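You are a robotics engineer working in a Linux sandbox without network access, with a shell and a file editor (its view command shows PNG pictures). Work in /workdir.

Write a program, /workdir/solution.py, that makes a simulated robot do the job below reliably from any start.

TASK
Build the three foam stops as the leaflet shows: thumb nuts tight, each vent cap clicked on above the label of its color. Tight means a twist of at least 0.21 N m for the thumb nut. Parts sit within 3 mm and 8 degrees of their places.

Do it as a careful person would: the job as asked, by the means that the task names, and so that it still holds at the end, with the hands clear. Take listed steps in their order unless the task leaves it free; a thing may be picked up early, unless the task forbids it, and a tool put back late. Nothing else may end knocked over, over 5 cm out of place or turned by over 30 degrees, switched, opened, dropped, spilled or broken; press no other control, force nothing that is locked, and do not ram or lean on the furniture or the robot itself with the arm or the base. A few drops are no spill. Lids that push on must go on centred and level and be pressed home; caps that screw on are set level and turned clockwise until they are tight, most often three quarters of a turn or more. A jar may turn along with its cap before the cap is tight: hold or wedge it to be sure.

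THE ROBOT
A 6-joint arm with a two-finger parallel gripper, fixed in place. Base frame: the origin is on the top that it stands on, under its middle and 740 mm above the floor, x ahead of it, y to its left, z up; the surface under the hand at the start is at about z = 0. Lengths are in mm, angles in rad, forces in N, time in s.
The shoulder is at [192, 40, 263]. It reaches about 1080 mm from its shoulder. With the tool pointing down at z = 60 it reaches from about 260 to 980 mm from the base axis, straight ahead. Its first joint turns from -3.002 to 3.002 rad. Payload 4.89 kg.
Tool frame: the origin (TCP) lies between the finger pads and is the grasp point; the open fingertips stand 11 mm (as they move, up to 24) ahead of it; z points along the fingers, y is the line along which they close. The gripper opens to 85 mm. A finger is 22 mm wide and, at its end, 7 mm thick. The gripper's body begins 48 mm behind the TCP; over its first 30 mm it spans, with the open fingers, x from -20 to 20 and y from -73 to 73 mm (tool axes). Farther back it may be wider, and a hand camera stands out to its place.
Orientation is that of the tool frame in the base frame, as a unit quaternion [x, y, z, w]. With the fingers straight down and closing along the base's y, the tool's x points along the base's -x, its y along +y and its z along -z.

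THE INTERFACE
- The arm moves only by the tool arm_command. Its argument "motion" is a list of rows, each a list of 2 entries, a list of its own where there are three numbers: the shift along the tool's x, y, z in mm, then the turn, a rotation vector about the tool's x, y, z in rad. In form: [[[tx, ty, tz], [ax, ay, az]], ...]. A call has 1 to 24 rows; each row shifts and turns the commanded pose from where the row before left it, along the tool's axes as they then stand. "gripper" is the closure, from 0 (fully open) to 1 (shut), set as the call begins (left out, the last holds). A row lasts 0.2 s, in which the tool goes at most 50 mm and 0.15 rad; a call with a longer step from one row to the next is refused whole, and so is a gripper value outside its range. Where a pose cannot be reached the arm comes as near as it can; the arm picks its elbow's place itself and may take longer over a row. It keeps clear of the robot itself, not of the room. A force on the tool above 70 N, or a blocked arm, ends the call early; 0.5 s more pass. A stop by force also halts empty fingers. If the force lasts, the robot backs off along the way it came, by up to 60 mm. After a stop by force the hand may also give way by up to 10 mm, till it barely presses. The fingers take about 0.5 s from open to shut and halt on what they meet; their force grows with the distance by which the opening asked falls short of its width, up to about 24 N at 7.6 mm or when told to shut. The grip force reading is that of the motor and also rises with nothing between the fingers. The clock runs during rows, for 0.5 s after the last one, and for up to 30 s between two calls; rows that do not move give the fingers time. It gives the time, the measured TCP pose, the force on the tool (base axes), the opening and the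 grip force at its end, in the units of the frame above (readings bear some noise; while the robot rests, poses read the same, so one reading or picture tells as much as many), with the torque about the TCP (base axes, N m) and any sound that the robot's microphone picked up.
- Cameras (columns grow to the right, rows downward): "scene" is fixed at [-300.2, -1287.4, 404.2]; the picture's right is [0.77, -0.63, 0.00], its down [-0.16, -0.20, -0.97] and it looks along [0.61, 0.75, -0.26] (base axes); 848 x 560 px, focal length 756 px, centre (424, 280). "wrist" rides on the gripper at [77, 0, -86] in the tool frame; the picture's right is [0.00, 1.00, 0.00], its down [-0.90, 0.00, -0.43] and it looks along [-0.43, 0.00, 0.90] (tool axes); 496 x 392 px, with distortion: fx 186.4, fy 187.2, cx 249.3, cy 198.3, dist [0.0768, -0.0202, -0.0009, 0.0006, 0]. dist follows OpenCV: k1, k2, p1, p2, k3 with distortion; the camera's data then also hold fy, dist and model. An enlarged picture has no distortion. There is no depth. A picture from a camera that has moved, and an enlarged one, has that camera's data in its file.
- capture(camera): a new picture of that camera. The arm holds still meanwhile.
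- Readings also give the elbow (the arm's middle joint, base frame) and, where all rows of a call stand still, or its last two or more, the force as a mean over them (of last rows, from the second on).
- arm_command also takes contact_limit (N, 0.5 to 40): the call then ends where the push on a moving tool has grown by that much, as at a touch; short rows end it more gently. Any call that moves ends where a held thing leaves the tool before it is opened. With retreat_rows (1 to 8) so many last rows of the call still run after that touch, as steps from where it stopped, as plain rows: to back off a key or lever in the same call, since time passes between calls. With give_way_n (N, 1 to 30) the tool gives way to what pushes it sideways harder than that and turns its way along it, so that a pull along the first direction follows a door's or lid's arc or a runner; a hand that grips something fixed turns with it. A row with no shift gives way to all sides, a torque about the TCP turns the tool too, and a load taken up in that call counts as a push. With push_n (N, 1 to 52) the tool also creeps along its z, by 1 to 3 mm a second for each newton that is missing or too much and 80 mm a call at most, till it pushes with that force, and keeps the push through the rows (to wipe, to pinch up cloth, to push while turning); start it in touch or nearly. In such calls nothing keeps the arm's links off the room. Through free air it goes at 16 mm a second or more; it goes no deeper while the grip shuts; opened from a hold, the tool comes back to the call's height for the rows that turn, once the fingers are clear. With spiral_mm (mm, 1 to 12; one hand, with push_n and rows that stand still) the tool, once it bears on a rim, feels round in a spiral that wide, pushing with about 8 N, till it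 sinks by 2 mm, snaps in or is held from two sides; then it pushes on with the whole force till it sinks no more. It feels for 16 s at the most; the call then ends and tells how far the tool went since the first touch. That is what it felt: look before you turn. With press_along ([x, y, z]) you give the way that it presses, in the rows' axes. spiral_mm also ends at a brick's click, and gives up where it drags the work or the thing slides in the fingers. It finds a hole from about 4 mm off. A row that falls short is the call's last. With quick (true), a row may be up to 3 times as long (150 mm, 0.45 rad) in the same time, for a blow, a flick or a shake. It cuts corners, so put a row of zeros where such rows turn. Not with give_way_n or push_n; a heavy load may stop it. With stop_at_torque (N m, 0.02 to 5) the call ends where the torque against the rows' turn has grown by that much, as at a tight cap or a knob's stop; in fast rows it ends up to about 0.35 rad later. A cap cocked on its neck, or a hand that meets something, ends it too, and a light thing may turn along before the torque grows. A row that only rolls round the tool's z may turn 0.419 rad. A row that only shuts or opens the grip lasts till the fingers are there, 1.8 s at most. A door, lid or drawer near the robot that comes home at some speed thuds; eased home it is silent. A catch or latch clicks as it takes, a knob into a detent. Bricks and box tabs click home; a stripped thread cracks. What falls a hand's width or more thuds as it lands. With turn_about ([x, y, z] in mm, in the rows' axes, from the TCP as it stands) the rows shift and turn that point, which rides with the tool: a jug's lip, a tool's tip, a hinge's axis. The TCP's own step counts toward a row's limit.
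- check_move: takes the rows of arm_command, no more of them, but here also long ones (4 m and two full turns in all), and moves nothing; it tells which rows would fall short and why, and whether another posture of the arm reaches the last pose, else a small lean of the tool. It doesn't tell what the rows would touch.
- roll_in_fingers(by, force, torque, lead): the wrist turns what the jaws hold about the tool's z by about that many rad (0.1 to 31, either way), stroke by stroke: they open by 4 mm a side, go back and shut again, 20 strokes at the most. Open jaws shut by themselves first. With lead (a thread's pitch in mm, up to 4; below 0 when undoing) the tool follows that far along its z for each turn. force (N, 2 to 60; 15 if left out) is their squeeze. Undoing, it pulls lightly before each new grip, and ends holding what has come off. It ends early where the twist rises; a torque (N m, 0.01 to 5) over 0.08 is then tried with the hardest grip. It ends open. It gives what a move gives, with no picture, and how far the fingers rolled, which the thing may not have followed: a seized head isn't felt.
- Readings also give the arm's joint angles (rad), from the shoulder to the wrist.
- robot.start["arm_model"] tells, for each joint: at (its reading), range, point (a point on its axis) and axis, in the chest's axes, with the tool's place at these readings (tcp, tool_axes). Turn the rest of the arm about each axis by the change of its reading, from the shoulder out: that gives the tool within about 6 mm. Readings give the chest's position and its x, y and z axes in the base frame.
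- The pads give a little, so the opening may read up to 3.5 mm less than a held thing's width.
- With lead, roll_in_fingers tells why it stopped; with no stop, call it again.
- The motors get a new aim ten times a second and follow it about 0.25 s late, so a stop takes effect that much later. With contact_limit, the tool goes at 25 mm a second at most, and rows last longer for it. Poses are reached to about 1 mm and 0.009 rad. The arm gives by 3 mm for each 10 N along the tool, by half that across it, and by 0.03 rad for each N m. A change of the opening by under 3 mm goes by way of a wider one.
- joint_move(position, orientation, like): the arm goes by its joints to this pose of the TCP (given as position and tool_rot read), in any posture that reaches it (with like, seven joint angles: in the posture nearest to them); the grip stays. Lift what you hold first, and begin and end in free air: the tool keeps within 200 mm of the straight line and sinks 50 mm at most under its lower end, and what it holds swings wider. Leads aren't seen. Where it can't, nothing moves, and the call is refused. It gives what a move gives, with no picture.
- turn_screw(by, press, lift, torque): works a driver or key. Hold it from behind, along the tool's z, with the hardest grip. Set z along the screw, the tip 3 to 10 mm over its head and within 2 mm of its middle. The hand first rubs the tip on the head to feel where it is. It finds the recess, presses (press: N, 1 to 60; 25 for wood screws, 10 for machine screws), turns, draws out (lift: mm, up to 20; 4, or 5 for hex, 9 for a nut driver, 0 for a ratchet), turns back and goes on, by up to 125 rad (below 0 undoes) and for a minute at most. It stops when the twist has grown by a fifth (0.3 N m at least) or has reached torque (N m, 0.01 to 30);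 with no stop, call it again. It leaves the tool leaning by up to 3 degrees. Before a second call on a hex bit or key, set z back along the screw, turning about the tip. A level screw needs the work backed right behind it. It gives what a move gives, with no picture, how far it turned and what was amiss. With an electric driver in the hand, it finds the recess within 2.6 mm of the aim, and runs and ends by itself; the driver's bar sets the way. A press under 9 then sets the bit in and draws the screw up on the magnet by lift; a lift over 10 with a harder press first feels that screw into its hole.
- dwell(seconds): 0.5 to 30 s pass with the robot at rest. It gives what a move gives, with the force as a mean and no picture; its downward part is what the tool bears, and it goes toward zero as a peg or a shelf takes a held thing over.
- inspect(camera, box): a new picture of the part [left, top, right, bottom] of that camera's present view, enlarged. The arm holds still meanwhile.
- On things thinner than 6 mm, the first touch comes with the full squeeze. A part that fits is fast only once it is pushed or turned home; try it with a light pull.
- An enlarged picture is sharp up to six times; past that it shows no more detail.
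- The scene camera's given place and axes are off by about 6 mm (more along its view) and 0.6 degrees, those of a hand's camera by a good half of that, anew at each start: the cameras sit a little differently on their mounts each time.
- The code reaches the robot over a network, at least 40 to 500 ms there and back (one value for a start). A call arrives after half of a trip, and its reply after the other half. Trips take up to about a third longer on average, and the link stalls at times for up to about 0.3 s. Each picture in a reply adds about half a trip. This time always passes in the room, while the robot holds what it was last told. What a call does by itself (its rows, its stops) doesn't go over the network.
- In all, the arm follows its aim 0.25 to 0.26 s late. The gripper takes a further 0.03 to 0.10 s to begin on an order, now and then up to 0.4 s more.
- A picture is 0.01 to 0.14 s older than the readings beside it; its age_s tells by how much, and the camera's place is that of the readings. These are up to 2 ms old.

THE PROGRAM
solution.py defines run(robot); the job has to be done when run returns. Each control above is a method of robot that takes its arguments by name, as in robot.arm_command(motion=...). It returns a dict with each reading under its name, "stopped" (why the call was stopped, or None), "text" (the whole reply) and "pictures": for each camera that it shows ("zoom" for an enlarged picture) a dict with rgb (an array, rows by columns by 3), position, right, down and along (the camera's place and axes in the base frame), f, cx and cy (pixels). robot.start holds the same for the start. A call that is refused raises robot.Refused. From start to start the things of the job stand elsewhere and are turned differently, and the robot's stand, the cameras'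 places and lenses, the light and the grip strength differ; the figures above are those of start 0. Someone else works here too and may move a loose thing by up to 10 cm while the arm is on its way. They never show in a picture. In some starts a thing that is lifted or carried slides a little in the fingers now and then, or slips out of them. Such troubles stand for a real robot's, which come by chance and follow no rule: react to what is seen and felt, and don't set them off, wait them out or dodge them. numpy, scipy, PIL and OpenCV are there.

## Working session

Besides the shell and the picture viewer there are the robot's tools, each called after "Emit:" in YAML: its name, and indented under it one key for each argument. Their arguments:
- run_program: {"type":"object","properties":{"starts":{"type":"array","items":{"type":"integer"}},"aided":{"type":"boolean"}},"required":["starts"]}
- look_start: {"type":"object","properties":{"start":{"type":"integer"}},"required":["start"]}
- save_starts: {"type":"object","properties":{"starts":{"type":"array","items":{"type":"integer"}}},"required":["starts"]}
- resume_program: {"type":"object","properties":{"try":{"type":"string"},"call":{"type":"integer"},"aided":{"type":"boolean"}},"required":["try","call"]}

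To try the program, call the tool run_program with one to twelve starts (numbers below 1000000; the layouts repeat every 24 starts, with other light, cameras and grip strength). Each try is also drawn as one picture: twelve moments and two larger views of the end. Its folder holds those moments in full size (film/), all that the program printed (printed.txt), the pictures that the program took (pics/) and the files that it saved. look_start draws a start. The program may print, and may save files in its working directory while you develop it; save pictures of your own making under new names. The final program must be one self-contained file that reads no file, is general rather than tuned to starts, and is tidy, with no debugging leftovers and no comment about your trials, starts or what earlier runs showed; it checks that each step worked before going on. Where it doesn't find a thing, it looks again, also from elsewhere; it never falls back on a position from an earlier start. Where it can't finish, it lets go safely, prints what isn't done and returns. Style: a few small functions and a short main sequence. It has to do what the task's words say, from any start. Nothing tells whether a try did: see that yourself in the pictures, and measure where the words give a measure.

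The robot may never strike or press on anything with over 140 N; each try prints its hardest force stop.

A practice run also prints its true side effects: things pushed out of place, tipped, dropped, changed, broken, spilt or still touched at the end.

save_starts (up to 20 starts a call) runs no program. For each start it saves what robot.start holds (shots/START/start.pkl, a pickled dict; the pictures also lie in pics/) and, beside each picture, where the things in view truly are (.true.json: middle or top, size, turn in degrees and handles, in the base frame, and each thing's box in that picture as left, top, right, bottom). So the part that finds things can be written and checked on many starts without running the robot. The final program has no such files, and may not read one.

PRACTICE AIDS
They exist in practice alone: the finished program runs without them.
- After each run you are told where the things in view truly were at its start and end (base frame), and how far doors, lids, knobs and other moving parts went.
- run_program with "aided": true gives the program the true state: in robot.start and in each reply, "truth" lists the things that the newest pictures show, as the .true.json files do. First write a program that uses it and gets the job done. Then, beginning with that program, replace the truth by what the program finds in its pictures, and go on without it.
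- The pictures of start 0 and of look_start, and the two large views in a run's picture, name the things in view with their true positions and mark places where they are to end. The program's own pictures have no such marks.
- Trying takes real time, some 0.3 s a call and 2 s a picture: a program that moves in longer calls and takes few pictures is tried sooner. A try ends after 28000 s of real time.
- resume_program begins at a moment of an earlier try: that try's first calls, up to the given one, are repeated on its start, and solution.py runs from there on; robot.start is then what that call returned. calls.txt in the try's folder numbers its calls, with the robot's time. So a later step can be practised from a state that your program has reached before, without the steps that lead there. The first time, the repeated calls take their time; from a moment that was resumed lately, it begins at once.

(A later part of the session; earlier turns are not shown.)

```bash
cd /workdir; cat src/10_view.py src/20_plate.py src/30_parts.py
```

```text
# ---------------------------------------------------------------- pictures

class View:
    """A picture and its camera."""

    def __init__(self, picture):
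        self.rgb = picture["rgb"]
        self.size = np.array(self.rgb.shape[1::-1])
        self.focal = np.array([picture["f"], picture.get("fy", picture["f"])])
        self.middle = np.array([picture["cx"], picture["cy"]])
        self.dist = np.array(picture.get("dist", np.zeros(5)), float)
        axes = Rot.from_matrix(np.column_stack([picture[k] for k in ("right", "down", "along")])).as_matrix()
        self.eye, self.axes = self.given = np.array(picture["position"], float), axes

    def remount(self, mount):
        """Corrects the given place: a shift and a turn (mrad) on the mount, and a shift in the base frame."""
        eye, axes = self.given
        self.eye, self.axes = eye + axes @ mount[:3] + mount[6:], axes @ Rot.from_rotvec(mount[3:6] / 1000).as_matrix()
        return self

    def pixel(self, points):
        local = (points - self.eye) @ self.axes
        depth = np.maximum(local[..., 2], 1e-3)
        x, y = local[..., 0] / depth, local[..., 1] / depth
        k1, k2, p1, p2, _ = self.dist
        r2 = np.minimum(x * x + y * y, 3.5)
        gain = 1 + k1 * r2 + k2 * r2 * r2
        bent = [x * gain + 2 * p1 * x * y + p2 * (r2 + 2 * x * x), y * gain + 2 * p2 * x * y + p1 * (r2 + 2 * y * y)]
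        return np.stack(bent, -1) * self.focal + self.middle

    def at_height(self, pixels, z):
        """Where the rays through these pixels meet the level z."""
        flat = ((np.array(pixels, float) - self.middle) / self.focal).reshape(-1, 1, 2)
        flat = cv2.undistortPoints(flat, np.eye(3), self.dist)[:, 0]
        rays = np.column_stack([flat, np.ones(len(flat))]) @ self.axes.T
        return self.eye + rays * ((z - self.eye[2]) / np.minimum(rays[:, 2:], -1e-6))

    def read(self, image, points, outside=0.0):
        """The image's values where the points show."""
        return sample(image, self.pixel(points), outside)

    def shows(self, points):
        """Which points are in the picture and not behind the open hand."""
        local = (points - self.eye) @ self.axes
        x, y = np.moveaxis(local[..., :2] / np.maximum(local[..., 2:], 1e-3), -1, 0)
        inside = np.all(abs(self.pixel(points) - self.size / 2) < self.size / 2 - 1, -1)
        return inside & ((y < 0.16) | ((abs(x) < 0.34) & (y < 0.7)))

    @cached_property
    def shades(self):
        """For each shade, an image that steps up by about one onto a thing of that shade."""
        rgb = cv2.GaussianBlur(self.rgb / np.float32(255), (0, 0), 0.6)
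        hue, sat, val = cv2.split(cv2.cvtColor(rgb, cv2.COLOR_RGB2HSV))
        warmth = np.log((rgb[..., 0] + 0.02) / (rgb[..., 1] + 0.02))
        strong, table = (sat > 0.5) & (val > 0.13), (sat > 0.27) & (val > 0.1) & (hue > 148) & (hue < 205)
        usual_val, usual_warmth = (np.median(image[table | ~table.any()]) for image in (val, warmth))
        clear = (warmth < 0.08) & (val > 0.6 * usual_val) & ((sat < 0.3) | table)
        dark = 2 * np.log(usual_val / np.maximum(val, 0.04))
        grey = np.clip(2 - abs(warmth - 0.05) / 0.2, 0, 1.2)
        return {"table": (sat > 0.12) & (val > 0.08) & (hue > 140) & (hue < 210),
                "red": strong & ((hue < 14) | (hue > 340)),
                "orange": strong & (hue >= 18) & (hue < 38) & (val > 0.3),
                "yellow": (strong | (val > 0.85)) & (hue >= 34) & (hue < 80),
                "brass": ((sat > 0.5) | (val > 0.85)) & (val > 0.06) & (hue >= 32) & (hue < 105),
                "dark": dark, "grey": grey * (val < 1.5 * usual_val), "metal": np.maximum(dark, grey),
                "wood": (sat > 0.45) & (hue > 12) & (hue < 38) & (val < 1.5 * usual_val),
                "green": (sat > 0.4) & (val > 0.13) & (hue > 85) & (hue < 145),
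                "glass": np.maximum((warmth - usual_warmth) / 0.11, -0.5) * clear}


def sample(image, pixels, outside=0.0):
    rows_columns = [pixels[..., 1] - 0.5, pixels[..., 0] - 0.5]
    return ndimage.map_coordinates(image.astype(np.float32), rows_columns, order=1, cval=outside)


def find_edges(view, image, points, outward, span):
    """Where the image falls most steeply within the span of each point, and by how much it falls there."""
    offsets = np.linspace(-span, span, 41)
    profiles = view.read(image, points[:, None] + outward[:, None] * offsets[:, None], np.nan)
    fall = np.nan_to_num(-ndimage.gaussian_filter1d(profiles, 1.5, axis=1, order=1))
    peak = fall.argmax(1)[:, None]
    weights = np.maximum(fall - 0.5 * fall.max(1, keepdims=True), 0) * (abs(np.arange(41) - peak) < 10) + 1e-12
    clear = (fall * (abs(offsets - offsets[peak]) < 1.6)).sum(1) * (abs(peak[:, 0] - 20) < 19)
    return points + outward * ((weights * offsets).sum(1) / weights.sum(1))[:, None], clear


def level_grid(middle, half, step, z):
    ticks = np.arange(-half, half + step / 2, step)
    x, y = np.meshgrid(middle[0] + ticks, middle[1] + ticks, indexing="ij")
    return np.stack([x, y, np.full_like(x, z)], -1)


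# ---------------------------------------------------------------- the base plate

@dataclass
class Plate:
    middle: np.ndarray      # of the middle label
    yaw: float              # of the row; the rods stand to its left
    colours: tuple

    def point(self, along, across, z=0.0):
        """A place by the plate's own axes; z counts from the table."""
        return self.middle + along * flat(self.yaw) + across * flat(self.yaw + np.pi / 2) + (z - LABEL_Z) * UP

    def rod(self, station):
        return self.point((station - 1) * PITCH, LABEL_TO_ROD)

    def covers(self, points):
        along, across = ((points - self.middle) @ flat(self.yaw + turn) for turn in (0, np.pi / 2))
        return (abs(along) < 160) & (across > -20) & (across < 98)

    def label_edges(self):
        """Points on the labels' edges and their outward directions."""
        length, width = LABEL_SIZE
        rim = [(t * length, s * width / 2, s * np.pi / 2) for s in (-1, 1) for t in np.linspace(-0.42, 0.42, 10)]
        rim += [(s * length / 2, t * width, np.arccos(s)) for s in (-1, 1) for t in np.linspace(-0.35, 0.35, 8)]
        along, across, angle = np.array([(a + k * PITCH, b, c) for k in (-1, 0, 1) for a, b, c in rim]).T
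        return self.point(along[:, None], across[:, None], LABEL_Z), flat(self.yaw + angle)


def spot_plate(views, middle, half, step):
    """The place where three labels in a row show best, and its score from 0 to 1."""
    grid = level_grid(middle, half, step, LABEL_Z)
    maps = {c: np.max([view.read(view.shades[c], grid) for view in views], 0) for c in LABEL_COLOURS + ("table",)}
    size, best = len(grid), (-1.0, None)
    for degrees in np.arange(0, 360, step / 2):
        turn = cv2.getRotationMatrix2D((size / 2 - 0.5,) * 2, -degrees, 1)
        turned = {c: cv2.warpAffine(image, turn, (size, size)) for c, image in maps.items()}

        def cover(colour, along, across, length, width):
            mean = cv2.blur(turned[colour], (int(width / step) | 1, int(length / step) | 1))
            return np.roll(mean, (-round(along / step), -round(across / step)), (0, 1))
        label = {(c, k): np.clip(2 * cover(c, k * PITCH, 0, *LABEL_SIZE) - 2 * cover(c, k * PITCH, 0, 100, 70), 0, 1) ** 0.5
                 for c in LABEL_COLOURS for k in (-1, 0, 1)}
        bare = cover("table", 0, -50, 280, 40) - cover("table", 0, 50, 280, 60)
        for order in permutations(LABEL_COLOURS):
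            score = (sum(label[c, k - 1] for k, c in enumerate(order)) + bare) / 4
            if score.max() > best[0]:
                along, across = (np.array(np.unravel_index(score.argmax(), score.shape)) - (size - 1) / 2) * step
                plate = Plate(grid.mean((0, 1)), np.radians(degrees), order)
                best = (score.max(), Plate(plate.point(along, across, LABEL_Z), plate.yaw, order))
    return best


def calibrate(views, tcps, plate):
    """Fits the plate's place and the hand camera's mount to the labels' edges; also gives the share that fits."""
    lever = np.vstack([np.hstack([view.given[1], np.eye(3)]) for view in views])
    shift = np.linalg.lstsq(lever, np.ravel([tcp - view.given[0] for view, tcp in zip(views, tcps)]), rcond=None)[0][3:]
    vivid = [np.ptp(view.rgb, axis=2) for view in views]

    def model(x):
        for view in views:
            view.remount(np.r_[x[4:], shift])
        return Plate(x[:3], x[3] / 100, plate.colours)

    x = np.r_[plate.middle, plate.yaw * 100, np.zeros(6)]
    for span in (9, 7, 5, 3, 2.5):
        points, outward = model(x).label_edges()
        edges = []
        for view, image in zip(views, vivid):
            found, clear = find_edges(view, image, points, outward, span)
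            edges.append((view, unit(np.cross(found - view.eye, np.cross(outward, UP))) @ view.axes, clear > 20))

        def misses(x):
            rim = model(x).label_edges()[0]
            return np.concatenate([(planes * ((rim - view.eye) @ view.axes)).sum(1)[clear] for view, planes, clear in edges])
        x = least_squares(lambda x: np.r_[misses(x), x[4:] / 30], x, loss="cauchy", f_scale=span / 8).x
    return model(x), np.r_[x[4:], shift], np.sum(abs(misses(x)) < 0.6) / (len(points) * len(views))


# ---------------------------------------------------------------- the parts

@dataclass(frozen=True)
class Kind:
    name: str
    shade: str              # what sets it off in a picture
    profile: tuple          # its corners (radius, height), from the foot up
    seat: float             # its foot over the table, once it is put on
    tips: float             # the fingertips over its foot, as it is held
    lean: float = 0.0       # the best lean of the hand
    rest: float = 0.0       # its foot over the table, as it lies ready

    @property
    def radius(self):
        return max(radius for radius, _ in self.profile)

    @property
    def height(self):
        return self.profile[-1][1]

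    @property
    def reversible(self):
        return self.profile[0][0] == self.profile[-1][0]


SEAL = Kind("seal", "dark", ((24.8, 0), (25.3, 2.5), (24.8, 5)), 38, -5, 0.5, 15)
FLOAT = Kind("float", "yellow", ((11.5, 0), (14, 2.5), (14, 33.5), (11.5, 36)), 50, 14, 0.5)
TUBE = Kind("sight tube", "glass", ((23, 0), (23, 80)), 43, 60)
HEAD = Kind("head", "metal", ((18, 0), (25.3, 8), (25.3, 22)), 115, 9.5)
NUT = Kind("thumb nut", "brass", ((7.5, 0), (14.2, 3.5), (14.2, 12.5)), 142.6, 2)
CAPS = {colour: Kind(f"{colour} vent cap", colour, ((9, 0), (9, 14), (6.5, 19)), 156.5, 4) for colour in LABEL_COLOURS}
ACROSS, ANY_WAY = np.array([1, 1, 0, 0, 0, 0]), np.ones(6)


@dataclass(eq=False)
class Part:
    kind: Kind
    middle: np.ndarray      # or an array of places to try
    axis: np.ndarray        # from its foot to its top
    known: bool = False     # whether its posture is sure

    @classmethod
    def standing(cls, kind, foot):
        return cls(kind, foot + kind.height / 2 * UP, UP, True)

    @property
    def foot(self):
        return self.middle - self.kind.height / 2 * self.axis

    @property
    def extent(self):
        """How far it spreads from its middle, across the table."""
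        return self.kind.radius if abs(self.axis[2]) > 0.9 else np.hypot(self.kind.radius, self.kind.height / 2)

    def lowest(self):
        return min(self.foot[2] + height * self.axis[2] - radius * gap(self.axis, 0) for radius, height in self.kind.profile)

    def box(self, margin):
        reach = np.array([self.extent + margin] * 2 + [self.middle[2] - self.lowest()])
        return self.middle + reach * list(product((-1, 1), repeat=3))

    def outline(self, eye):
        """Points on its silhouette, and the outward directions there."""
        kind, eye = self.kind, (eye - self.middle)[..., None, :]
        aside = unit(np.cross(self.axis, eye) + 1e-9)
        toward = np.cross(aside, self.axis)
        radii, heights = (np.array(kind.profile) - [0, kind.height / 2]).T
        corners = np.r_[radii, -radii] + 1j * np.r_[heights, heights]
        turns, hand = np.linspace(-1.44, 1.44, 12).repeat(2)[:, None], (-1) ** np.arange(24)
        out = np.cos(turns) * toward + np.sin(turns) * aside
        seen_from = (out * eye).sum(-1) + 1j * (eye @ self.axis)
        touch = corners[(np.angle(1 - corners / seen_from[..., None]) * hand[:, None]).argmin(-1)]
        normal = (seen_from - touch) / abs(seen_from - touch) * 1j * hand
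        rim, rim_out = (c.real[..., None] * out + c.imag[..., None] * self.axis for c in (touch, normal))
        levels = np.linspace(*heights[radii == kind.radius][[0, -1]], int(kind.height / 12) + 3)[1:-1].repeat(2)[:, None]
        near = np.minimum(kind.radius / (toward * eye).sum(-1, keepdims=True), 1)
        side = near * toward + np.sqrt(1 - near ** 2) * hand[:len(levels), None] * aside
        points = np.concatenate([rim, kind.radius * side + levels * self.axis], -2)
        return self.middle[..., None, :] + points, np.concatenate([rim_out, side], -2)


def postures(kind, count):
    """The ways in which such a part can come to rest over the origin; a seal often leans on something."""
    turns = np.arange(count) * 2 * np.pi / count
    if kind == SEAL:
        return [Part(kind, z * UP, UP) for z in (2.5, 9, 17.5)] + [Part(kind, 14 * UP, unit(UP + flat(turn) / 2)) for turn in turns]
    level = [Part(kind, kind.height / 2 * UP, axis) for axis in ([UP] if kind.reversible else [UP, -UP])]
    return level + [Part(kind, kind.radius * UP, flat(turn / 2 if kind.reversible else turn)) for turn in turns]


def likeness(view, part):
    """How well the part shows at each of its places, from 0 to 1; NaN where the view can't tell."""
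    points, outward = part.outline(view.eye)
    middles, image = part.middle[..., None, :], view.shades[part.kind.shade]
    pixel = np.linalg.norm(middles - view.eye, axis=-1) / view.focal[0]
    step = outward * np.maximum(1.1 * pixel, 1.5)[..., None]
    score = np.clip(view.read(image, points - step) - view.read(image, points + step), 0, 1).mean(-1)
    if part.kind == SEAL:       # lighter within
        score *= np.clip(view.read(image, points - 3 * outward) - view.read(image, (points + middles) / 2), 0, 1).mean(-1)
    if part.kind == HEAD:
        score *= np.clip(view.read(view.shades["grey"], (points + middles) / 2), 0, 1).mean(-1)
    if part.kind == NUT and part.axis[2] > 0.9:     # evenly lit on top, unlike an acorn nut
        top = view.read(view.rgb[..., 0], middles + 6 * UP + 9 * flat(np.arange(8) * np.pi / 4))
        score /= 1 + (6 * top.std(-1) / (top.mean(-1) + 8)) ** 2
    return np.where(view.shows(points).all(-1) & (pixel[..., 0] < 4.2), score, np.nan)


def rating(views, part):
    """The part's likeness in the few views that show it best."""
    best = -np.sort([-likeness(view, part) for view in views], 0)[:4]
    return np.nansum(best, 0) / (np.isfinite(best).sum(0) * 0.9 + 0.1 * len(best))


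def spot_parts(views, model, ground):
    """The parts like this model that show over these places, with their ratings."""
    middles, images = ground + model.middle, [np.float32(view.shades[model.kind.shade]) for view in views]
    images = [image - cv2.blur(image, (71, 71)) for image in images]
    for shift in 22 * flat(np.arange(3) * 2.1) if model.kind == SEAL else [0]:
        shown = [view.shows(middles + shift) for view in views]
        votes = sum(seen & (view.read(image, middles + shift) > 0.45) for view, image, seen in zip(views, images, shown))
        middles = middles[votes > 0.3 * sum(shown)]
    scores, found = rating(views, replace(model, middle=middles)), []
    while len(found) < 6 and scores.max(initial=0) > 0.3:
        near = level_grid(middles[scores.argmax()], 3, 1, middles[scores.argmax(), 2]).reshape(-1, 3)
        fine = rating(views, replace(model, middle=near))
        found.append((fine.max(), replace(model, middle=near[fine > fine.max() - 0.02].mean(0))))
        scores[gap(middles, found[-1][1].middle) < 1.8 * model.kind.radius] = 0
    return found


def fit_part(views, part, free):
    """Shifts and tilts the part, in the free ones of six ways, till its silhouettes fit; also tells how well they do."""
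    for span in (8, 6, 4, 2.5):
        ways, offsets, count = [], [], 0
        for view in views:
            points, outward = part.outline(view.eye)
            found, clear = find_edges(view, view.shades[part.kind.shade], points, outward, span)
            ways.append(np.hstack([outward, np.cross(points - part.middle, outward) / 25])[clear > 0.3] * free)
            offsets.append(((found - points) * outward).sum(1)[clear > 0.3])
            count += len(points)
        ways, offsets = np.vstack(ways), np.concatenate(offsets)
        fit = least_squares(lambda x: np.r_[ways @ x - offsets, x / 20], np.zeros(6), loss="cauchy", f_scale=span / 5)
        part = replace(part, middle=part.middle + fit.x[:3], axis=Rot.from_rotvec(fit.x[3:] / 25).apply(part.axis))
    return part, np.exp(-fit.fun[:-6] ** 2).sum() / count


def find_posture(views, part, floor):
    """How a part lies that is somewhere near this one, over a floor of that height; also how well that fits."""
    guesses = [replace(model, middle=model.middle + [*part.middle[:2], floor]) for model in postures(part.kind, 8)]
    fits = [fit_part(views, guess, ANY_WAY) for guess in [part] + guesses]
    close = [(part, quality) for part, quality in fits if quality > max(other for _, other in fits) - 0.12]
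    part, quality = max(close, key=lambda fit: fit[1] - abs(fit[0].lowest() - floor) / 20)
    if part.kind.reversible and part.axis[2] < 0:
        part.axis = -part.axis
    if part.kind != SEAL and not 0.35 < abs(part.axis[2]) < 0.94:
        part.axis = unit(part.axis * ([1, 1, 0] if abs(part.axis[2]) < 0.5 else UP))
    if part.lowest() < floor + 2.5:
        part.middle = part.middle + (floor - part.lowest()) * UP
    return part, quality
```

```bash
cd /workdir; cat src/40_eyes.py src/50_bench.py src/55_plan.py
```

```text
# ---------------------------------------------------------------- looking

LOOKOUTS = (    # the camera's place along and across the plate, its height, its heading from the plate's row, its lean
    (0, -120, 380, 1.6, 0.45), (260, -140, 430, 1.9, 0.45), (400, -100, 430, -1.4, 0.0), (280, 150, 430, 1.4, 0.0),
    (240, 120, 430, 0.3, 0.45), (220, 310, 430, -1.7, 0.45), (0, 190, 380, -2.6, 0.2), (-220, 310, 430, -1.4, 0.45),
    (-320, 180, 430, -2.6, 0.0), (-400, 300, 430, 2.1, 0.0), (-280, 150, 430, 1.7, 0.0), (-260, -140, 430, 1.2, 0.45))


class Eyes:
    """Takes pictures with the hand camera."""

    def __init__(self, arm):
        self.arm, self.mount = arm, np.zeros(9)
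        self.lens = arm.robot.start["pictures"]["wrist"]
        self.held = arm.axes.T @ View(self.lens).axes

    def wide(self):
        return View(self.arm.robot.capture(camera="wrist")["pictures"]["wrist"]).remount(self.mount)

    def close(self, points):
        """An enlarged picture that holds these points."""
        view = View(self.lens)
        view.given = self.arm.tcp + self.arm.axes @ CAMERA, self.arm.axes @ self.held
        pixels = view.remount(self.mount).pixel(points)
        low, high = pixels.min(0), pixels.max(0)
        half = view.size / 2 * np.clip(((high - low + 16) / view.size).max(), 1 / 5, 1)
        middle = np.clip((low + high) / 2, half, view.size - half)
        reply = self.arm.robot.inspect(camera="wrist", box=np.r_[middle - half, middle + half].tolist())
        return View(reply["pictures"]["zoom"]).remount(self.mount)

    def stand(self, eye, heading, lean):
        """Brings the open hand's camera as near to this place and heading as the arm reaches; tells whether it could."""
        outward = unit((eye - SHOULDER) * [1, 1, 0])
        changes = product(range(-400, 301, 25), np.arange(-1.5, 1.6, 0.25))
        for slide, swing in sorted(changes, key=lambda change: abs(change[0]) / 200 + abs(change[1])):
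            axes = orientation(heading + swing, lean)
            tcp = eye + slide * outward - axes @ CAMERA
            if gap(tcp, SHOULDER) > 300 and all(self.arm.fits(tcp + shift * outward, axes) for shift in (-25, 25)):
                with suppress(Setback):
                    self.arm.travel(tcp, axes, gripper=0.0)
                    return True
                break
        return False

    def round_about(self, part):
        """Enlarged pictures of the part from several sides."""
        bearing, views = np.arctan2(*(part.middle - SHOULDER)[1::-1]), []
        for heading in bearing + np.array([1.2, np.pi, -1.2]):
            if self.stand(part.middle * [1, 1, 0] + 160 * flat(heading) + max(290, part.middle[2] + 190) * UP, heading, 0.3):
                views.append(self.close(part.box(25)))
        return views


def find_plate(eyes):
    """Finds the plate in the first pictures, and makes sure from above; looks from elsewhere if need be."""
    views = [View(picture) for picture in eyes.arm.robot.start["pictures"].values()]
    bearing = np.arctan2(*(eyes.arm.tcp - SHOULDER)[1::-1])
    for swing in (0, 0.6, -0.6, 1.2, -1.2):
        if swing:
            eyes.stand(SHOULDER + 450 * flat(bearing + swing) + 220 * UP, bearing + swing + np.pi, 0.0)
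            views = [eyes.wide(), View(eyes.arm.robot.capture(camera="scene")["pictures"]["scene"])]
        score, plate = spot_plate(views, SHOULDER, 1000, 7)
        if score > 0.5:
            eyes.stand(plate.point(0, -70, 380), plate.yaw + np.pi / 2, CAMERA_PITCH)
            score, plate = spot_plate([eyes.wide()], plate.middle, 260, 2)
            if score > 0.7:
                return plate
    raise Unfinished("the plate with its three labels was not found")


def tour(eyes, plate, aside=0.0):
    """Stands the camera at places all round the plate, one after the other."""
    for along, across, z, heading, lean in LOOKOUTS:
        if eyes.stand(plate.point(along * (1 + aside), across + 100 * aside, z), plate.yaw + heading + aside, lean):
            yield eyes.wide()


def measure_plate(eyes, plate):
    """Calibrates on the labels during a tour; gives the plate's exact place and the tour's views."""
    wides, closes, tcps = [], [], []
    rim = plate.label_edges()[0]
    for aside in (0.0, 0.3):
        for view in tour(eyes, plate, aside):
            wides.append(view)
            if view.shows(rim).mean() > 0.6:
                closes.append(eyes.close(rim))
                tcps.append(eyes.arm.tcp)
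        if len(closes) >= 4:
            exact, eyes.mount, share = calibrate(closes, tcps, plate)
            if share > 0.6:
                return exact, [view.remount(eyes.mount) for view in wides]
    raise Unfinished("the plate's place could not be measured")


# ---------------------------------------------------------------- what stands where

class Bench:
    """Knows the loose parts, what is built, and all else on the table as upright posts (x, y, radius, top)."""

    def __init__(self, eyes, plate, views):
        self.eyes, self.arm, self.plate, self.first_views = eyes, eyes.arm, plate, views
        self.built, self.loose, self.mistaken, self.homes = [[], [], []], [], [], []
        self.grip = None
        self.survey(views)
        self.homes = list(self.loose)

    def steps(self):
        """The parts in the leaflet's order, with their stations."""
        rounds = [[kind] * 3 for kind in (SEAL, FLOAT, TUBE, HEAD, NUT)] + [[CAPS[colour] for colour in self.plate.colours]]
        return [(kind, station) for kinds in rounds for station, kind in enumerate(kinds)]

    def missing(self):
        return [(kind, station) for kind, station in self.steps() if kind not in self.built[station]]

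    def floor(self, places):
        return LABEL_Z * self.plate.covers(places)

    def survey(self, views):
        """Keeps the parts that still show where they were, seeks the rest, and maps all else."""
        along, across = np.mgrid[-640:641:4, -320:481:4]
        ground = self.plate.point(along[..., None], across[..., None])
        shown = [view.shows(ground) for view in views]
        bare, wood = (sum(seen & (view.read(view.shades[shade], ground) > 0.5) for view, seen in zip(views, shown))
                      for shade in ("table", "wood"))
        if not bare.any():
            raise Unfinished("the table does not show in the pictures")
        table = cv2.fillConvexPoly(np.zeros(bare.shape, np.uint8), cv2.convexHull(np.argwhere(bare.T)), 1) > 0
        self.loose = [part for part in self.loose if part.known and rating(views, part) > 0.5]
        for kind in (TUBE, FLOAT, HEAD, SEAL, *CAPS.values(), NUT):
            self.add_parts(views, kind, ground[table] + self.floor(ground[table])[:, None] * UP)
        self.add_clutter(ground, table & (bare == 0), wood / np.maximum(sum(shown), 1))
        roomy = (4 * ndimage.distance_transform_edt(np.pad(table, 1))[1:-1, 1:-1] > 80) & (abs(gap(ground, SHOULDER) - 580) < 180)
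        self.inland = ground[::8, ::8][roomy[::8, ::8]]

    def add_parts(self, views, kind, ground):
        """At first the parts stand ready; later they may lie in any way, but not where something else showed before."""
        first = views is self.first_views
        wanted = sum(other == kind for other, _ in self.missing()) - sum(part.kind == kind for part in self.loose)
        models = [Part.standing(kind, kind.rest * UP)] if first else postures(kind, 8)
        found = [pair for model in models if wanted for pair in spot_parts(views, model, ground)]
        for score, part in sorted(found, key=lambda pair: -pair[0]):
            taken = any(gap(part.middle, other.middle) < 0.7 * (kind.radius + other.kind.radius) for other in self.loose)
            mistaken, at_home = (any(other.kind == kind and gap(part.middle, other.middle) < 15 for other in others)
                                 for others in (self.mistaken, self.homes))
            new = first or at_home or rating(self.first_views, part) < score - 0.2
            if wanted and score > (0.6 if first else 0.45) and new and not taken and not mistaken:
                self.loose.append(part)
                wanted -= 1

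    def add_clutter(self, ground, covered, wood):
        """Whatever else hides the table counts as the taller the wider it is, but for the plate and the seals' rail."""
        plate = self.plate.covers(ground)
        for part in self.loose:
            covered &= (gap(ground, part.middle) > part.extent + 14) | (part.kind == SEAL and part.known)
        depth = 4 * ndimage.distance_transform_edt(ndimage.binary_opening(covered & ~plate, np.ones((3, 3))))
        patches, count = ndimage.label(depth)
        rail = (patches > 0) & (ndimage.mean(wood, patches, range(count + 1))[patches] > 0.3)
        tops = np.select([plate, rail, depth > 0], [LABEL_Z, np.where(depth > 20, SEAL.rest, 1), np.minimum(50 + 1.4 * depth, 240)])
        chosen = (tops > 0) & (~ndimage.binary_erosion(tops > 0) | ((np.indices(tops.shape) % 4).sum(0) == 0))
        x1, x2, y1, y2, top = STAND
        self.fixed = np.vstack([np.column_stack([ground[chosen][:, :2], np.full(chosen.sum(), 2), tops[chosen]]),
                                [[x, y, 15, top] for x in np.linspace(x1, x2 - 15, 12) for y in np.linspace(y1 + 15, y2 - 15, 24)]])
        self.arm.tall = self.fixed[self.fixed[:, 3] > 150]

    def posts(self, but_part=None, but_station=None):
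        posts = [[*part.middle[:2], part.extent, part.box(0)[:, 2].max()] for part in self.loose if part is not but_part]
        for station, kinds in enumerate(self.built):
            if station != but_station:
                rod = self.plate.rod(station)
                shapes = [(5, ROD_TOP), (19, SPIGOT_TOP), (28, SEAL.seat)] + [(kind.radius, kind.seat + kind.height) for kind in kinds]
                posts += [[*rod[:2], radius, top] for radius, top in shapes]
                posts += [[*(rod + 40 * flat(self.plate.yaw + turn))[:2], 12, 28] for turn in (1.1, 2.05)]    # hose barbs
        return np.vstack([self.fixed, *posts])

    def free_places(self, kind):
        """Where to set such a part down: a seal on its rail, others where there is most room."""
        if kind == SEAL:
            return [home.foot for home in self.homes if home.kind == SEAL and all(gap(home.foot, part.foot) > 45 for part in self.loose)]
        posts = self.posts()
        room = (cdist(self.inland[:, :2], posts[:, :2]) - posts[:, 2]).min(1)
        return self.inland[np.argsort(-room)[:9:4]]


# ---------------------------------------------------------------- choosing how to hold a part

HEADINGS = np.radians(np.arange(0, 360, 7.5))


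@dataclass(frozen=True)
class Grip:
    kind: Kind
    middle: np.ndarray      # of the part, in the tool's frame
    lean: float             # of the hand, at which the part is upright


def usual_grip(kind, lean):
    """The grip on a part that stands ready: by the lower corner of the fingertips."""
    beside_corner = 11 * max(1 - lean / 0.85, 0) * np.cos(lean)
    from_corner = np.array([beside_corner, 0, kind.height / 2 - kind.tips]) @ orientation(0.0, lean)
    return Grip(kind, np.array([-11, 0, finger_reach(2 * kind.radius)]) + from_corner, lean)


@cache
def low_grip(kind, lean, stances):
    """The surest grip whose fingertips clear the floor at each stance (the hand's lean, the middle's height)."""
    x, back = np.mgrid[-20:21, -30:20:0.5].reshape(2, -1)
    wide = [height - kind.height / 2 for radius, height in kind.profile if radius == kind.radius]
    line = np.linspace(wide[0], wide[-1], 40)[:, None]
    on_pad = (abs(x + line * np.sin(lean)) < 10) & (abs(back + line * np.cos(lean) - 11) < 10.5)
    worth = np.minimum(on_pad.mean(0) * (wide[-1] - wide[0] + 4), 14) - np.hypot(x, back - 6) / 10
    for tilt, height in stances:
        worth[height - 11 * abs(np.sin(tilt)) - x * np.sin(tilt) - back * np.cos(tilt) < 1] = -np.inf
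    best = worth.argmax()
    return Grip(kind, np.array([x[best], 0, finger_reach(2 * kind.radius) - back[best]]), lean) if worth[best] > 2.5 else None


def shortfall(grip):
    """How far over its seat a part must be let go, lest the hand meet the rod's tip."""
    points = (hand_points(2 * grip.kind.radius) - grip.middle) @ orientation(0.0, grip.lean).T
    over_rod = points[gap(points, 0) < 7.5][:, 2].min(initial=ROD_TOP) + grip.kind.height / 2
    return max(ROD_TOP + 2 - grip.kind.seat - over_rod, 0)


def best_axes(grip, middle, lean, posts, headings=HEADINGS):
    """The least awkward of these headings for holding the part at this place: its cost, and the tool's axes."""
    hand = hand_points(2 * grip.kind.radius + GAPE)
    near = posts[gap(posts[:, :3], middle) - posts[:, 2] < 220]
    choices = [(np.inf, None)]
    for heading in headings:
        axes = orientation(heading, lean)
        tcp = middle - axes @ grip.middle
        low, high = posture(tcp, axes), posture(np.r_[tcp[:2], max(CARRY_Z, CARRY_FOOT + tcp[2] - middle[2] + grip.kind.height / 2)], axes)
        if low and high:
            (roll, balls), points = low, tcp + hand @ axes.T
            by_hand = min(clearance(points[points[:, 2] < near[:, 3].max(initial=0) + 20], 0, near), points[hand[:, 2] < -45, 2].min())
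            by_links = min(clearance(balls[:, :3], balls[:, 3], posts[posts[:, 3] > 20]), (balls[:, 2] - balls[:, 3]).min())
            choices.append((abs(roll) / 3 + max(12 - by_hand, 0) ** 2 / 6 + max(30 - by_links, 0) ** 2 / 20, axes))
    return min(choices, key=cost_of)


def cost_of(choice):
    return choice[0]


def plan_fitting(bench, parts, station):
    """The easiest of these parts, the grip on it, and the tool's axes for picking it up and for putting it on."""
    kind, best = parts[0].kind, (HOPELESS, None)
    seat = Part.standing(kind, bench.plate.rod(station) + kind.seat * UP)
    for lean in sorted((0.0, 0.15, 0.3, 0.4, 0.5, 0.6, 0.7, 0.8, 0.9), key=lambda lean: abs(lean - kind.lean)):
        grip = usual_grip(kind, lean)
        cost = 10 * abs(lean - kind.lean) + shortfall(grip) * (1.0 if kind == SEAL else 0.1)
        if cost < best[0]:
            put_cost, put_axes = best_axes(grip, seat.middle, lean, bench.posts(but_station=station))
            for part in parts:
                pick_cost, pick_axes = best_axes(grip, part.middle, lean, bench.posts(but_part=part))
                best = min(best, (cost + pick_cost + put_cost, (part, grip, pick_axes, put_axes)), key=cost_of)
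    return best[1]


def plan_resting(bench, grip, lean):
    """Where and how to set the held part down with the hand at this lean: the cost, its middle, the tool's axes."""
    height, posts = resting_height(grip.kind, grip.lean - lean), bench.posts()
    choices = [(*best_axes(grip, place + height * UP, lean, posts, HEADINGS[::2]), place + height * UP) for place in bench.free_places(grip.kind)]
    return min(choices + [(np.inf, None, None)], key=cost_of)


def resting_height(kind, tilt):
    return kind.height / 2 if abs(np.cos(tilt)) > 0.7 else kind.radius


def plan_righting(bench, part):
    """The grip on a fallen part, the tool's axes for picking it up, and the lean at which to set it down.

    It is set down upright if that can be done in one go; else on its side, or at least where there is more room."""
    kind, posts, picks = part.kind, bench.posts(but_part=part), []
    toward = np.arctan2(part.axis[1], part.axis[0])
    for headings in [HEADINGS] if abs(part.axis[2]) > 0.996 else [[toward], [toward + np.pi]]:
        for lean in (0.0, 0.3, -0.3, 0.5, -0.5, -0.6, -0.7, 0.7, 0.85, 0.95, 1.05):
            along = part.axis @ orientation(headings[0], lean)
            upright = np.arctan2(along[0], -along[2])
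            upright = wrap(2 * upright) / 2 if kind.reversible else upright
            for tilt in [0] if kind == SEAL else np.pi / 2 * np.array([0, 1, -1, 2]):
                down = wrap(upright - tilt)
                stances = (lean, part.middle[2] - part.lowest()), (down, resting_height(kind, tilt) + kind.rest)
                grip = -0.75 < down < 1.1 and low_grip(kind, upright, stances)
                if grip:
                    cost, axes = best_axes(grip, part.middle, lean, posts, headings)
                    picks.append((cost + 20 * abs(tilt) + 3 * (lean ** 2 + down ** 2), grip, axes, down))
    best = (HOPELESS, None)
    for cost, grip, axes, down in sorted(picks, key=cost_of):
        if cost < best[0]:
            best = min(best, (cost + plan_resting(bench, grip, down)[0], (grip, axes, down)), key=cost_of)
    return best[1]
```

```bash
cd /workdir; cat src/60_build.py; cat dev/hook.py dev/build.sh dev/dig.sh
```

```text
# ---------------------------------------------------------------- handling a part

def holding(bench):
    return bench.grip is not None and -4 < bench.arm.opening - 2 * bench.grip.kind.radius < 2


def pick(bench, part, grip, axes):
    """Grips the part, after a last close look if it stands ready."""
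    arm, kind = bench.arm, part.kind
    goal = part.middle - axes @ grip.middle
    hover = (part.box(0)[:, 2].max() + 15 - (goal + hand_points(2 * kind.radius) @ axes.T)[:, 2].min()) * UP
    arm.travel(goal + hover + 25 * UP, axes, gripper=closure(2 * kind.radius + GAPE))
    bench.loose.remove(part)
    if part.known:
        part, quality = fit_part([bench.eyes.close(part.box(12))], part, ACROSS)
        if quality < 0.5:
            raise Setback("it is not where it was")
        goal = part.middle - axes @ grip.middle
    arm.line(goal + hover, axes)
    if arm.line(goal, axes, contact_limit=6):
        arm.settle(goal, axes)
    if arm.tcp[2] > goal[2] + 4:
        raise Setback("the fingers met something beside it")
    arm.grip(0)
    bench.grip = replace(grip, middle=(part.middle - arm.tcp) @ axes * [1, 0, 1])
    if not holding(bench):
        raise Setback("the fingers missed it")


def carry(bench, middle, axes):
    """Brings the held part's middle to this place, passing over the rods."""
    goal, kind = middle - axes @ bench.grip.middle, bench.grip.kind
    bench.arm.travel(goal, axes, height=CARRY_FOOT + kind.height / 2 + max(-(turn @ bench.grip.middle)[2] for turn in (axes, bench.arm.axes)))
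    if not holding(bench):
        raise Setback("it slipped out of the fingers")
    return goal


def let_go(bench):
    """Opens the fingers a little and lifts the hand clear."""
    arm, bench.grip = bench.arm, None
    arm.grip(arm.opening + 12)
    arm.line(np.r_[arm.aim[:2], max(arm.aim[2], CARRY_Z)])


def set_down(bench, lean):
    """Sets the held part down on a free place, with the hand at this lean."""
    grip = bench.grip
    _, axes, middle = plan_resting(bench, grip, lean)
    if axes is None:
        raise Setback("there is no room to set it down")
    goal = carry(bench, middle + 30 * UP, axes)
    bench.arm.line(goal - 18 * UP, axes, contact_limit=4) and bench.arm.follow(
        [(goal - depth * UP, axes) for depth in range(20, 35)], contact_limit=3)
    let_go(bench)
    bench.loose.append(Part(grip.kind, middle, axes @ orientation(0.0, grip.lean)[2]))


def sink(bench, z, slack):
    """Lowers the tool to about this height; where the held part bears on something before, feels round for the hole."""
    arm = bench.arm
    for spiral in (4, 7, None):
        arm.line(np.r_[arm.aim[:2], z], contact_limit=12)
        if not holding(bench):
            raise Setback("it slipped out of the fingers")
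        if arm.tcp[2] < z + slack:
            return
        if spiral:
            arm.push(10, spiral_mm=spiral)
    raise Setback("it did not go on")


def put_on(bench, station, axes):
    """Carries the held part to its rod, lowers it till it bears on its seat, and lets it go."""
    arm, kind = bench.arm, bench.grip.kind
    over = carry(bench, Part.standing(kind, bench.plate.rod(station) + (ROD_TOP + 6) * UP).middle, axes)
    arm.settle(over, axes)
    bench.eyes.close(Part.standing(kind, bench.plate.rod(station) + (ROD_TOP + 6) * UP).box(12))
    base = over - (ROD_TOP + 6) * UP
    seat = kind.seat + max(shortfall(bench.grip), -kind.tips)
    if kind in (SEAL, TUBE) and seat < SPIGOT_TOP:
        sink(bench, base[2] + SPIGOT_TOP + 5, 8)
        arm.settle(base + (SPIGOT_TOP + 5) * UP, axes)
    sink(bench, base[2] + seat - 2, 5.5)
    if kind in CAPS.values():
        arm.push(15)
    let_go(bench)


def tighten(bench, station):
    """Runs the nut down stroke by stroke, then turns slowly till the wrist feels it tight."""
    arm = bench.arm
    goal = bench.plate.rod(station) + (NUT_TIPS + finger_reach(2 * NUT.radius)) * UP
    headings = wrist_and_azimuth(goal, orientation(0.0, 0.0))[1] + np.pi + np.arange(2.6, -2.7, -0.2)
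    stretches, _ = ndimage.label([arm.fits(goal, orientation(heading, 0.0)) for heading in headings])
    if not stretches.any():
        raise Unfinished("the hand has no room to turn a thumb nut")
    headings = headings[stretches == np.bincount(stretches)[1:].argmax() + 1]
    axes, stroke, free = orientation(headings[0], 0.0), np.ptp(headings), True
    arm.travel(goal + 30 * UP, axes, gripper=closure(2 * NUT.radius + 12))
    start = arm.reply["joint angles"][-1]
    for _ in range(int(80 / stroke)):
        if not (arm.line(goal, axes, contact_limit=8) and arm.settle(goal, axes)):
            raise Setback("the fingers met something beside it")
        arm.grip(0)
        if abs(arm.opening - 2 * NUT.radius) > 4:
            raise Setback("the fingers missed it")
        if free:
            free = arm.roll(stroke, lead=THREAD, stop_at_torque=0.1)
        else:
            free = arm.roll(1.1, step=0.05, stop_at_torque=TIGHT)
            if not free and -arm.reply["wrist_torque"][2] * -1 > TIGHT - 0.04:
                return let_go(bench)
        arm.grip(2 * NUT.radius + 12)
        arm.roll(start - arm.reply["joint angles"][-1])
    raise Setback("it did not come tight")


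def click(bench, station, kind):
    """Presses a cap home with the shut fingertips."""
    arm, grip = bench.arm, Grip(kind, np.array([0, 0, finger_reach(0) + kind.height / 2]), 0.0)
    cap = Part.standing(kind, bench.plate.rod(station) + kind.seat * UP)
    axes = best_axes(grip, cap.middle, 0.0, bench.posts(but_station=station))[1]
    goal = cap.middle - axes @ grip.middle
    arm.travel(goal + 15 * UP, axes, gripper=1.0)
    if not arm.line(goal - 4 * UP, axes, contact_limit=5):
        arm.push(25)
    arm.line(goal + 25 * UP, axes)
    if not arm.snapped:
        raise Setback("it did not click")


# ---------------------------------------------------------------- the steps

def examine(bench, part):
    """Takes a close look at a part whose posture is in doubt, and stands it up if need be."""
    kind, views = part.kind, bench.eyes.round_about(part)
    bench.loose.remove(part)
    seen, quality = find_posture(views, part, bench.floor(part.middle)) if views else (None, 0)
    if quality < 0.45:
        return bench.mistaken.append(part)
    bench.loose.append(seen)
    seen.known = seen.axis[2] > 0.99 and (kind != SEAL or abs(seen.foot[2] - SEAL.rest) < 3)
    if seen.known:
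        seen.axis = UP
    else:
        right(bench, seen)


def right(bench, part):
    plan = plan_righting(bench, part)
    if plan is None:
        raise Unfinished(f"a {part.kind.name} lies where the hand can't get at it")
    grip, axes, lean = plan
    part.known = False
    pick(bench, part, grip, axes)
    set_down(bench, lean)


def fit(bench, kind, station):
    """Takes such a part, standing it up first if it has fallen, and puts it on."""
    for _ in range(8):
        parts = sorted((part for part in bench.loose if part.kind == kind), key=lambda part: part.known)
        if not parts:
            raise Setback("none was found")
        plan = parts[0].known and plan_fitting(bench, parts, station)
        if plan:
            part, grip, pick_axes, put_axes = plan
            pick(bench, part, grip, pick_axes)
            return put_on(bench, station, put_axes)
        (right if parts[0].known else examine)(bench, parts[0])
    raise Setback("it would not stand up")


def fell_into_place(bench, kind, station):
    """Whether a part that slipped over its rod sits on its seat; if it hangs on the rod, it counts as loose."""
    seat = Part.standing(kind, bench.plate.rod(station) + kind.seat * UP)
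    views = bench.eyes.round_about(seat)
    seen, quality = max((fit_part(views, replace(seat, middle=seat.middle + rise * UP), ANY_WAY) for rise in (0, 6, 12)), key=lambda fit: fit[1])
    if quality > 0.35 and np.linalg.norm(seen.middle - seat.middle) < 3.5:
        return True
    return False


def recover(bench, kind, station):
    """Frees the hand after a setback; tells whether the part has come to sit on its seat all the same."""
    arm, grip = bench.arm, bench.grip
    over_rod = grip and gap(arm.tcp + arm.axes @ grip.middle, bench.plate.rod(station)) < 20
    if holding(bench):
        with suppress(Setback):
            return set_down(bench, np.clip(grip.lean, -0.7, 1.05))
    if holding(bench):
        arm.line(arm.aim * [1, 1, 0], contact_limit=4)
    let_go(bench)
    return over_rod and fell_into_place(bench, kind, station)


def do_step(bench, kind, station):
    bench.arm.snapped, on = False, False
    for attempt in range(ATTEMPTS):
        try:
            if not on:
                fit(bench, kind, station)
                on = True
            if kind == NUT:
                tighten(bench, station)
            if kind in CAPS.values() and not bench.arm.snapped:
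                click(bench, station, kind)
            return bench.built[station].append(kind)
        except Setback as setback:
            print(f"{kind.name}, foam stop {station + 1}: {setback}")
            with suppress(Setback):
                on = recover(bench, kind, station) or on
            if not on:
                bench.survey(list(tour(bench.eyes, bench.plate, 0.1 * (attempt % 3))))
    raise Unfinished(f"a {kind.name} could not be put on")


def run(robot):
    eyes, bench = Eyes(Arm(robot)), None
    try:
        bench = Bench(eyes, *measure_plate(eyes, find_plate(eyes)))
        for kind, station in bench.steps():
            do_step(bench, kind, station)
        print("The three foam stops are built.")
    except Unfinished as reason:
        left = [f"{kind.name} on foam stop {station + 1}" for kind, station in bench.missing()] if bench else ["everything"]
        print(f"Stopped: {reason}. Not done: {', '.join(left)}.")
    with suppress(Setback):
        eyes.arm.line(np.r_[eyes.arm.aim[:2], max(eyes.arm.aim[2], 300)])

import pickle, time, traceback
_PLAIN=('stops so far','mean force','clock','position','tool_rot','ft_force','wrist_torque','opening','grasp_force','joint','elbow','chest','picture','zoom','wrist:','scene:','truth')
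class Spy:
    """dev: logs every call"""
    def __init__(s,robot): s.r=robot; s.start=robot.start; s.Refused=robot.Refused; s.L=[('start',{},robot.start)]; s.out=[]; s.clock=0; s.truth=[]; s.notes=[]
    def __getattr__(s,name):
        def call(**kw):
            r=getattr(s.r,name)(**kw); s.L.append((name,kw,r)); s.clock=r.get('clock',s.clock) or s.clock
            s.truth=r.get('truth') or s.truth
            if name not in ('capture','inspect'):
                odd=[l[:150] for l in r['text'].splitlines() if not l.startswith(_PLAIN)]
                if odd: log('   !',name,'|'.join(odd),np.array(r.get('ft_force',0)))
            return r
        return call
    def save(s):
        pickle.dump(s.L,open('log.pkl','wb')); pickle.dump(s.notes,open('notes.pkl','wb')); open('out.txt','w').write('\n'.join(s.out)+'\n')
SPY=None
def log(*a):
    np.set_printoptions(precision=1,suppress=True,linewidth=250)
    SPY.out.append(f'[{len(SPY.L)-1} {SPY.clock:.0f}s] '+' '.join(f'{x:.2f}' if isinstance(x,float) else str(x) for x in a))
def keep(tag,**kw): SPY.notes.append((tag,len(SPY.L)-1,kw))
def spied(main):
    def run(robot):
        global SPY; SPY=Spy(robot)
        try: main(SPY)
        except Exception: log(traceback.format_exc()); print('CRASH')
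        finally: SPY.save()
    return run
def after(owner,name,fn):
    ns=globals() if owner is None else None
    old=ns[name] if ns else getattr(owner,name)
    def new(*a,**k):
        try: r=old(*a,**k)
        except Exception as e:
            if type(e).__name__ in ('Setback','Unfinished') and not hasattr(e,'logged'): e.logged=1; log('   SETBACK',name,e)
            raise
        fn(r,*a,**k); return r
    if ns: ns[name]=new
    else: setattr(owner,name,new)
_N={'seal':'chamber seal','head':'chamber head'}
def true_near(kind,foot):
    c=[t for t in SPY.truth if t['name']==_N.get(kind.name,kind.name)]
    if not c: return '-'
    t=min(c,key=lambda t:np.linalg.norm(np.array(t['centre'])-foot-kind.height/2*UP))
    d=np.array(t['centre'])-foot-kind.height/2*UP
    return f"true-est {np.round(d,1)} tilt {t['tilt']}" if np.linalg.norm(d)<130 else '-'
#!/bin/bash
cd /workdir
if [ -z "$1" ]; then cat src/*.py > solution.py; else (cat src/*.py dev/hook.py; echo "$2"; cat $1) > solution.py; fi
python -c "exec(open('/workdir/solution.py').read())" && wc -l solution.py
#!/bin/bash
# digest of a run's trace
grep -e SETBACK -e survey -e '!' -e Trace -e Error -e NOTE /workdir/runs/$1/out.txt | grep -v -e 'arm_command mean force: [^|]*$' -e 'changed by as much' -e 'heard: snap' -e 'roll_in_fingers' -e 'joints allow' -e '! arm_command \(mean[^|]*|\)\?stops so far' | sed 's/out of reach, approached as far as the arm can: row [0-9]* //; s/mean force: [^|]*|//; s/; the commanded pose.*//; s/arm_command //; s/  */ /g' | cut -c1-150
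```

View /workdir/start0/pics/000_scene.png

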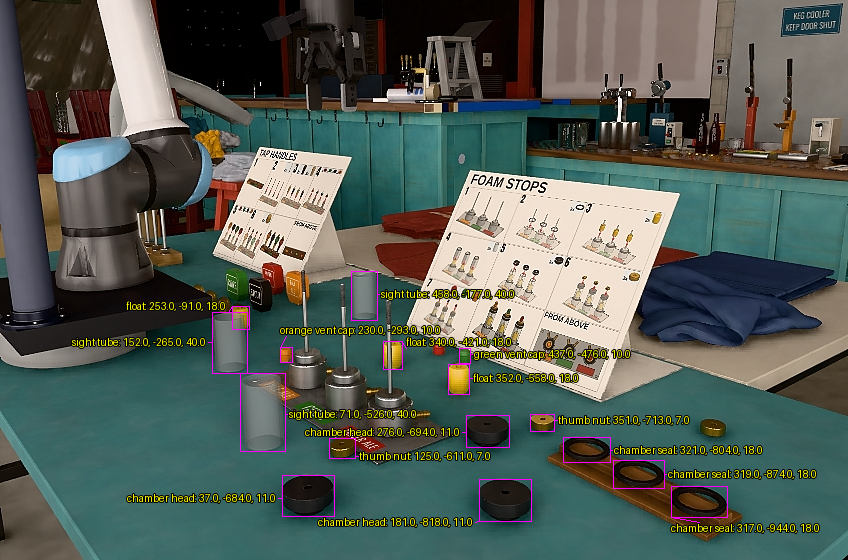

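```bash
cd /workdir; cat dev/trace.py; ls dev runs runs/009* ; cat dev/load.py
```

```text
after(None,'calibrate',lambda r,*a:(log('plate',r[0].middle,np.degrees(r[0].yaw),r[1],r[2]),keep('cal',middle=r[0].middle,yaw=r[0].yaw,colours=r[0].colours,mount=r[1])))
after(Bench,'survey',lambda r,b,v:log('survey',len(v),'views',len(b.loose),'of',len(b.missing())))
after(None,'plan',lambda r,b,k,f,s:log('==',k.name,s,f,'cost',float(r[0]),*[np.degrees(heading_and_lean(a)).round() for a in r[1:] if a is not None]))
after(None,'fit_part',lambda r,v,k,f:(log('   fit',r[0]-f,float(r[1]),true_near(k,r[0])),keep('fit',kind=k.name,foot=f)))
after(None,'pick',lambda r,b,k,f,a:(log('   held',r-held_foot(k,heading_and_lean(a)[1]),'opening',b.eyes.arm.opening),keep('pick',kind=k.name,held=r)))
after(None,'lower',lambda r,arm,g,a:log('   lower short',float(r),'off',(arm.tcp-g)[:2],np.array(arm.reply['ft_force'])))
after(Arm,'push',lambda r,arm,*a,**k:log('   push',a,k,arm.tcp))
after(None,'put',lambda r,b,k,s,a,h:(log('   put',true_near(k,b.plate.rod(s)+k.seat*UP)),keep('put',kind=k.name,station=s)))
_close=Eyes.close
def _c(self,points):
    v=_close(self,points); keep('close',tcp=self.arm.tcp,axes=self.arm.axes,opening=self.arm.opening); return v
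Eyes.close=_c
_tighten=tighten
def tighten(bench,station):
    if station in TIGHTEN: _tighten(bench,station); log('   tightened, foot z',float(bench.eyes.arm.tcp[2]))
run=spied(run)
dev:
a.py
b.py
build.sh
cal.py
cal0.pkl
cal_0.pkl
cal_10.pkl
cal_6.pkl
cal_7.pkl
dig.sh
e1.py
e2.py
expA.py
fallen.py
hook.py
lib0.py
load.py
m1.png
m2.png
m3.png
mont.py
t2.py
t_aim.py
t_bench.py
t_det.py
t_fit.py
t_plan.py
t_plate.py
t_post.py
t_resurvey.py
t_seat.py
t_self.py
t_self2.py
t_tour.py
tr0.py
trace.py

runs:
001_start0
003_start0
004_start0
005_start0
006_start0
007_start0
008_start0
008_start10
008_start6
008_start7
009_start0
009_start1
009_start2
009_start6
009_start7
009_start9
010_start0
010_start2
010_start3
010_start4
010_start5
010_start8

runs/009_start0:
calls.txt
film
film.png
log.pkl
notes.pkl
out.txt
pics
printed.txt
solution.py

runs/009_start1:
calls.txt
film
film.png
log.pkl
notes.pkl
out.txt
pics
printed.txt
solution.py

runs/009_start2:
calls.txt
film
film.png
log.pkl
notes.pkl
out.txt
pics
printed.txt
solution.py

runs/009_start6:
calls.txt
film
film.png
log.pkl
notes.pkl
out.txt
pics
printed.txt
solution.py

runs/009_start7:
calls.txt
film
film.png
log.pkl
notes.pkl
out.txt
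pics
printed.txt
solution.py

runs/009_start9:
calls.txt
film
film.png
log.pkl
notes.pkl
out.txt
pics
printed.txt
solution.py
import glob,pickle,json,sys,time
for f in sorted(glob.glob('/workdir/src/*.py')): exec(compile(open(f).read(),f,'exec'))
np.set_printoptions(precision=1,suppress=True,linewidth=220)
def truth(s):
    T={}
    for f in glob.glob(f'/workdir/shots/{s}/pics/*.true.json'):
        for t in json.load(open(f))['things']: T[(t['name'],tuple(t['centre']))]=t
    return list(T.values())
def logof(run): return pickle.load(open(f'/workdir/runs/{run}/log.pkl','rb'))
KN={'chamber seal':SEAL,'float':FLOAT,'sight tube':TUBE,'chamber head':HEAD,'thumb nut':NUT,**{k.name:k for k in CAPS.values()}}
def tourdata(s,run=None):
    L=logof(run or f'008_start{s}'); m,y,c,mount=pickle.load(open(f'/workdir/dev/cal_{s}.pkl','rb'))
    W=[View(r['pictures']['wrist']).remount(mount) for n,k,r in L if n=='capture'][1:]
    return L,Plate(m,y,c),mount,W
KINDS={k.name:k for k in KN.values()}
def notes(run): return pickle.load(open(f'/workdir/runs/{run}/notes.pkl','rb'))
def calof(run):
    c=[k for t,i,k in notes(run) if t=='cal'][-1]; return Plate(c['middle'],c['yaw'],c['colours']),c['mount']
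def tname(k): return {'seal':'chamber seal','head':'chamber head'}.get(k.name,k.name)
def first_tour(run):
    L=logof(run); plate,mount=calof(run); i1=[i for t,i,k in notes(run) if t=='cal'][-1]
    W=[View(r['pictures']['wrist']).remount(mount) for n,k,r in L[:i1+1] if n=='capture'][1:]
    return plate,W
RUNS=['009_start%d'%s for s in (0,1,2,6,7,9)]+['010_start%d'%s for s in (0,2,3,4,5,8)]
def ground_of(plate,views):
    along, across = np.mgrid[-640:641:4, -320:481:4]
    ground = plate.point(along[..., None], across[..., None])
    bare=sum(v.shows(ground)&(v.read(v.shades['table'],ground)>0.5) for v in views)
    table = cv2.fillConvexPoly(np.zeros(bare.shape, np.uint8), cv2.convexHull(np.argwhere(bare.T)), 1) > 0
    return ground,table
```

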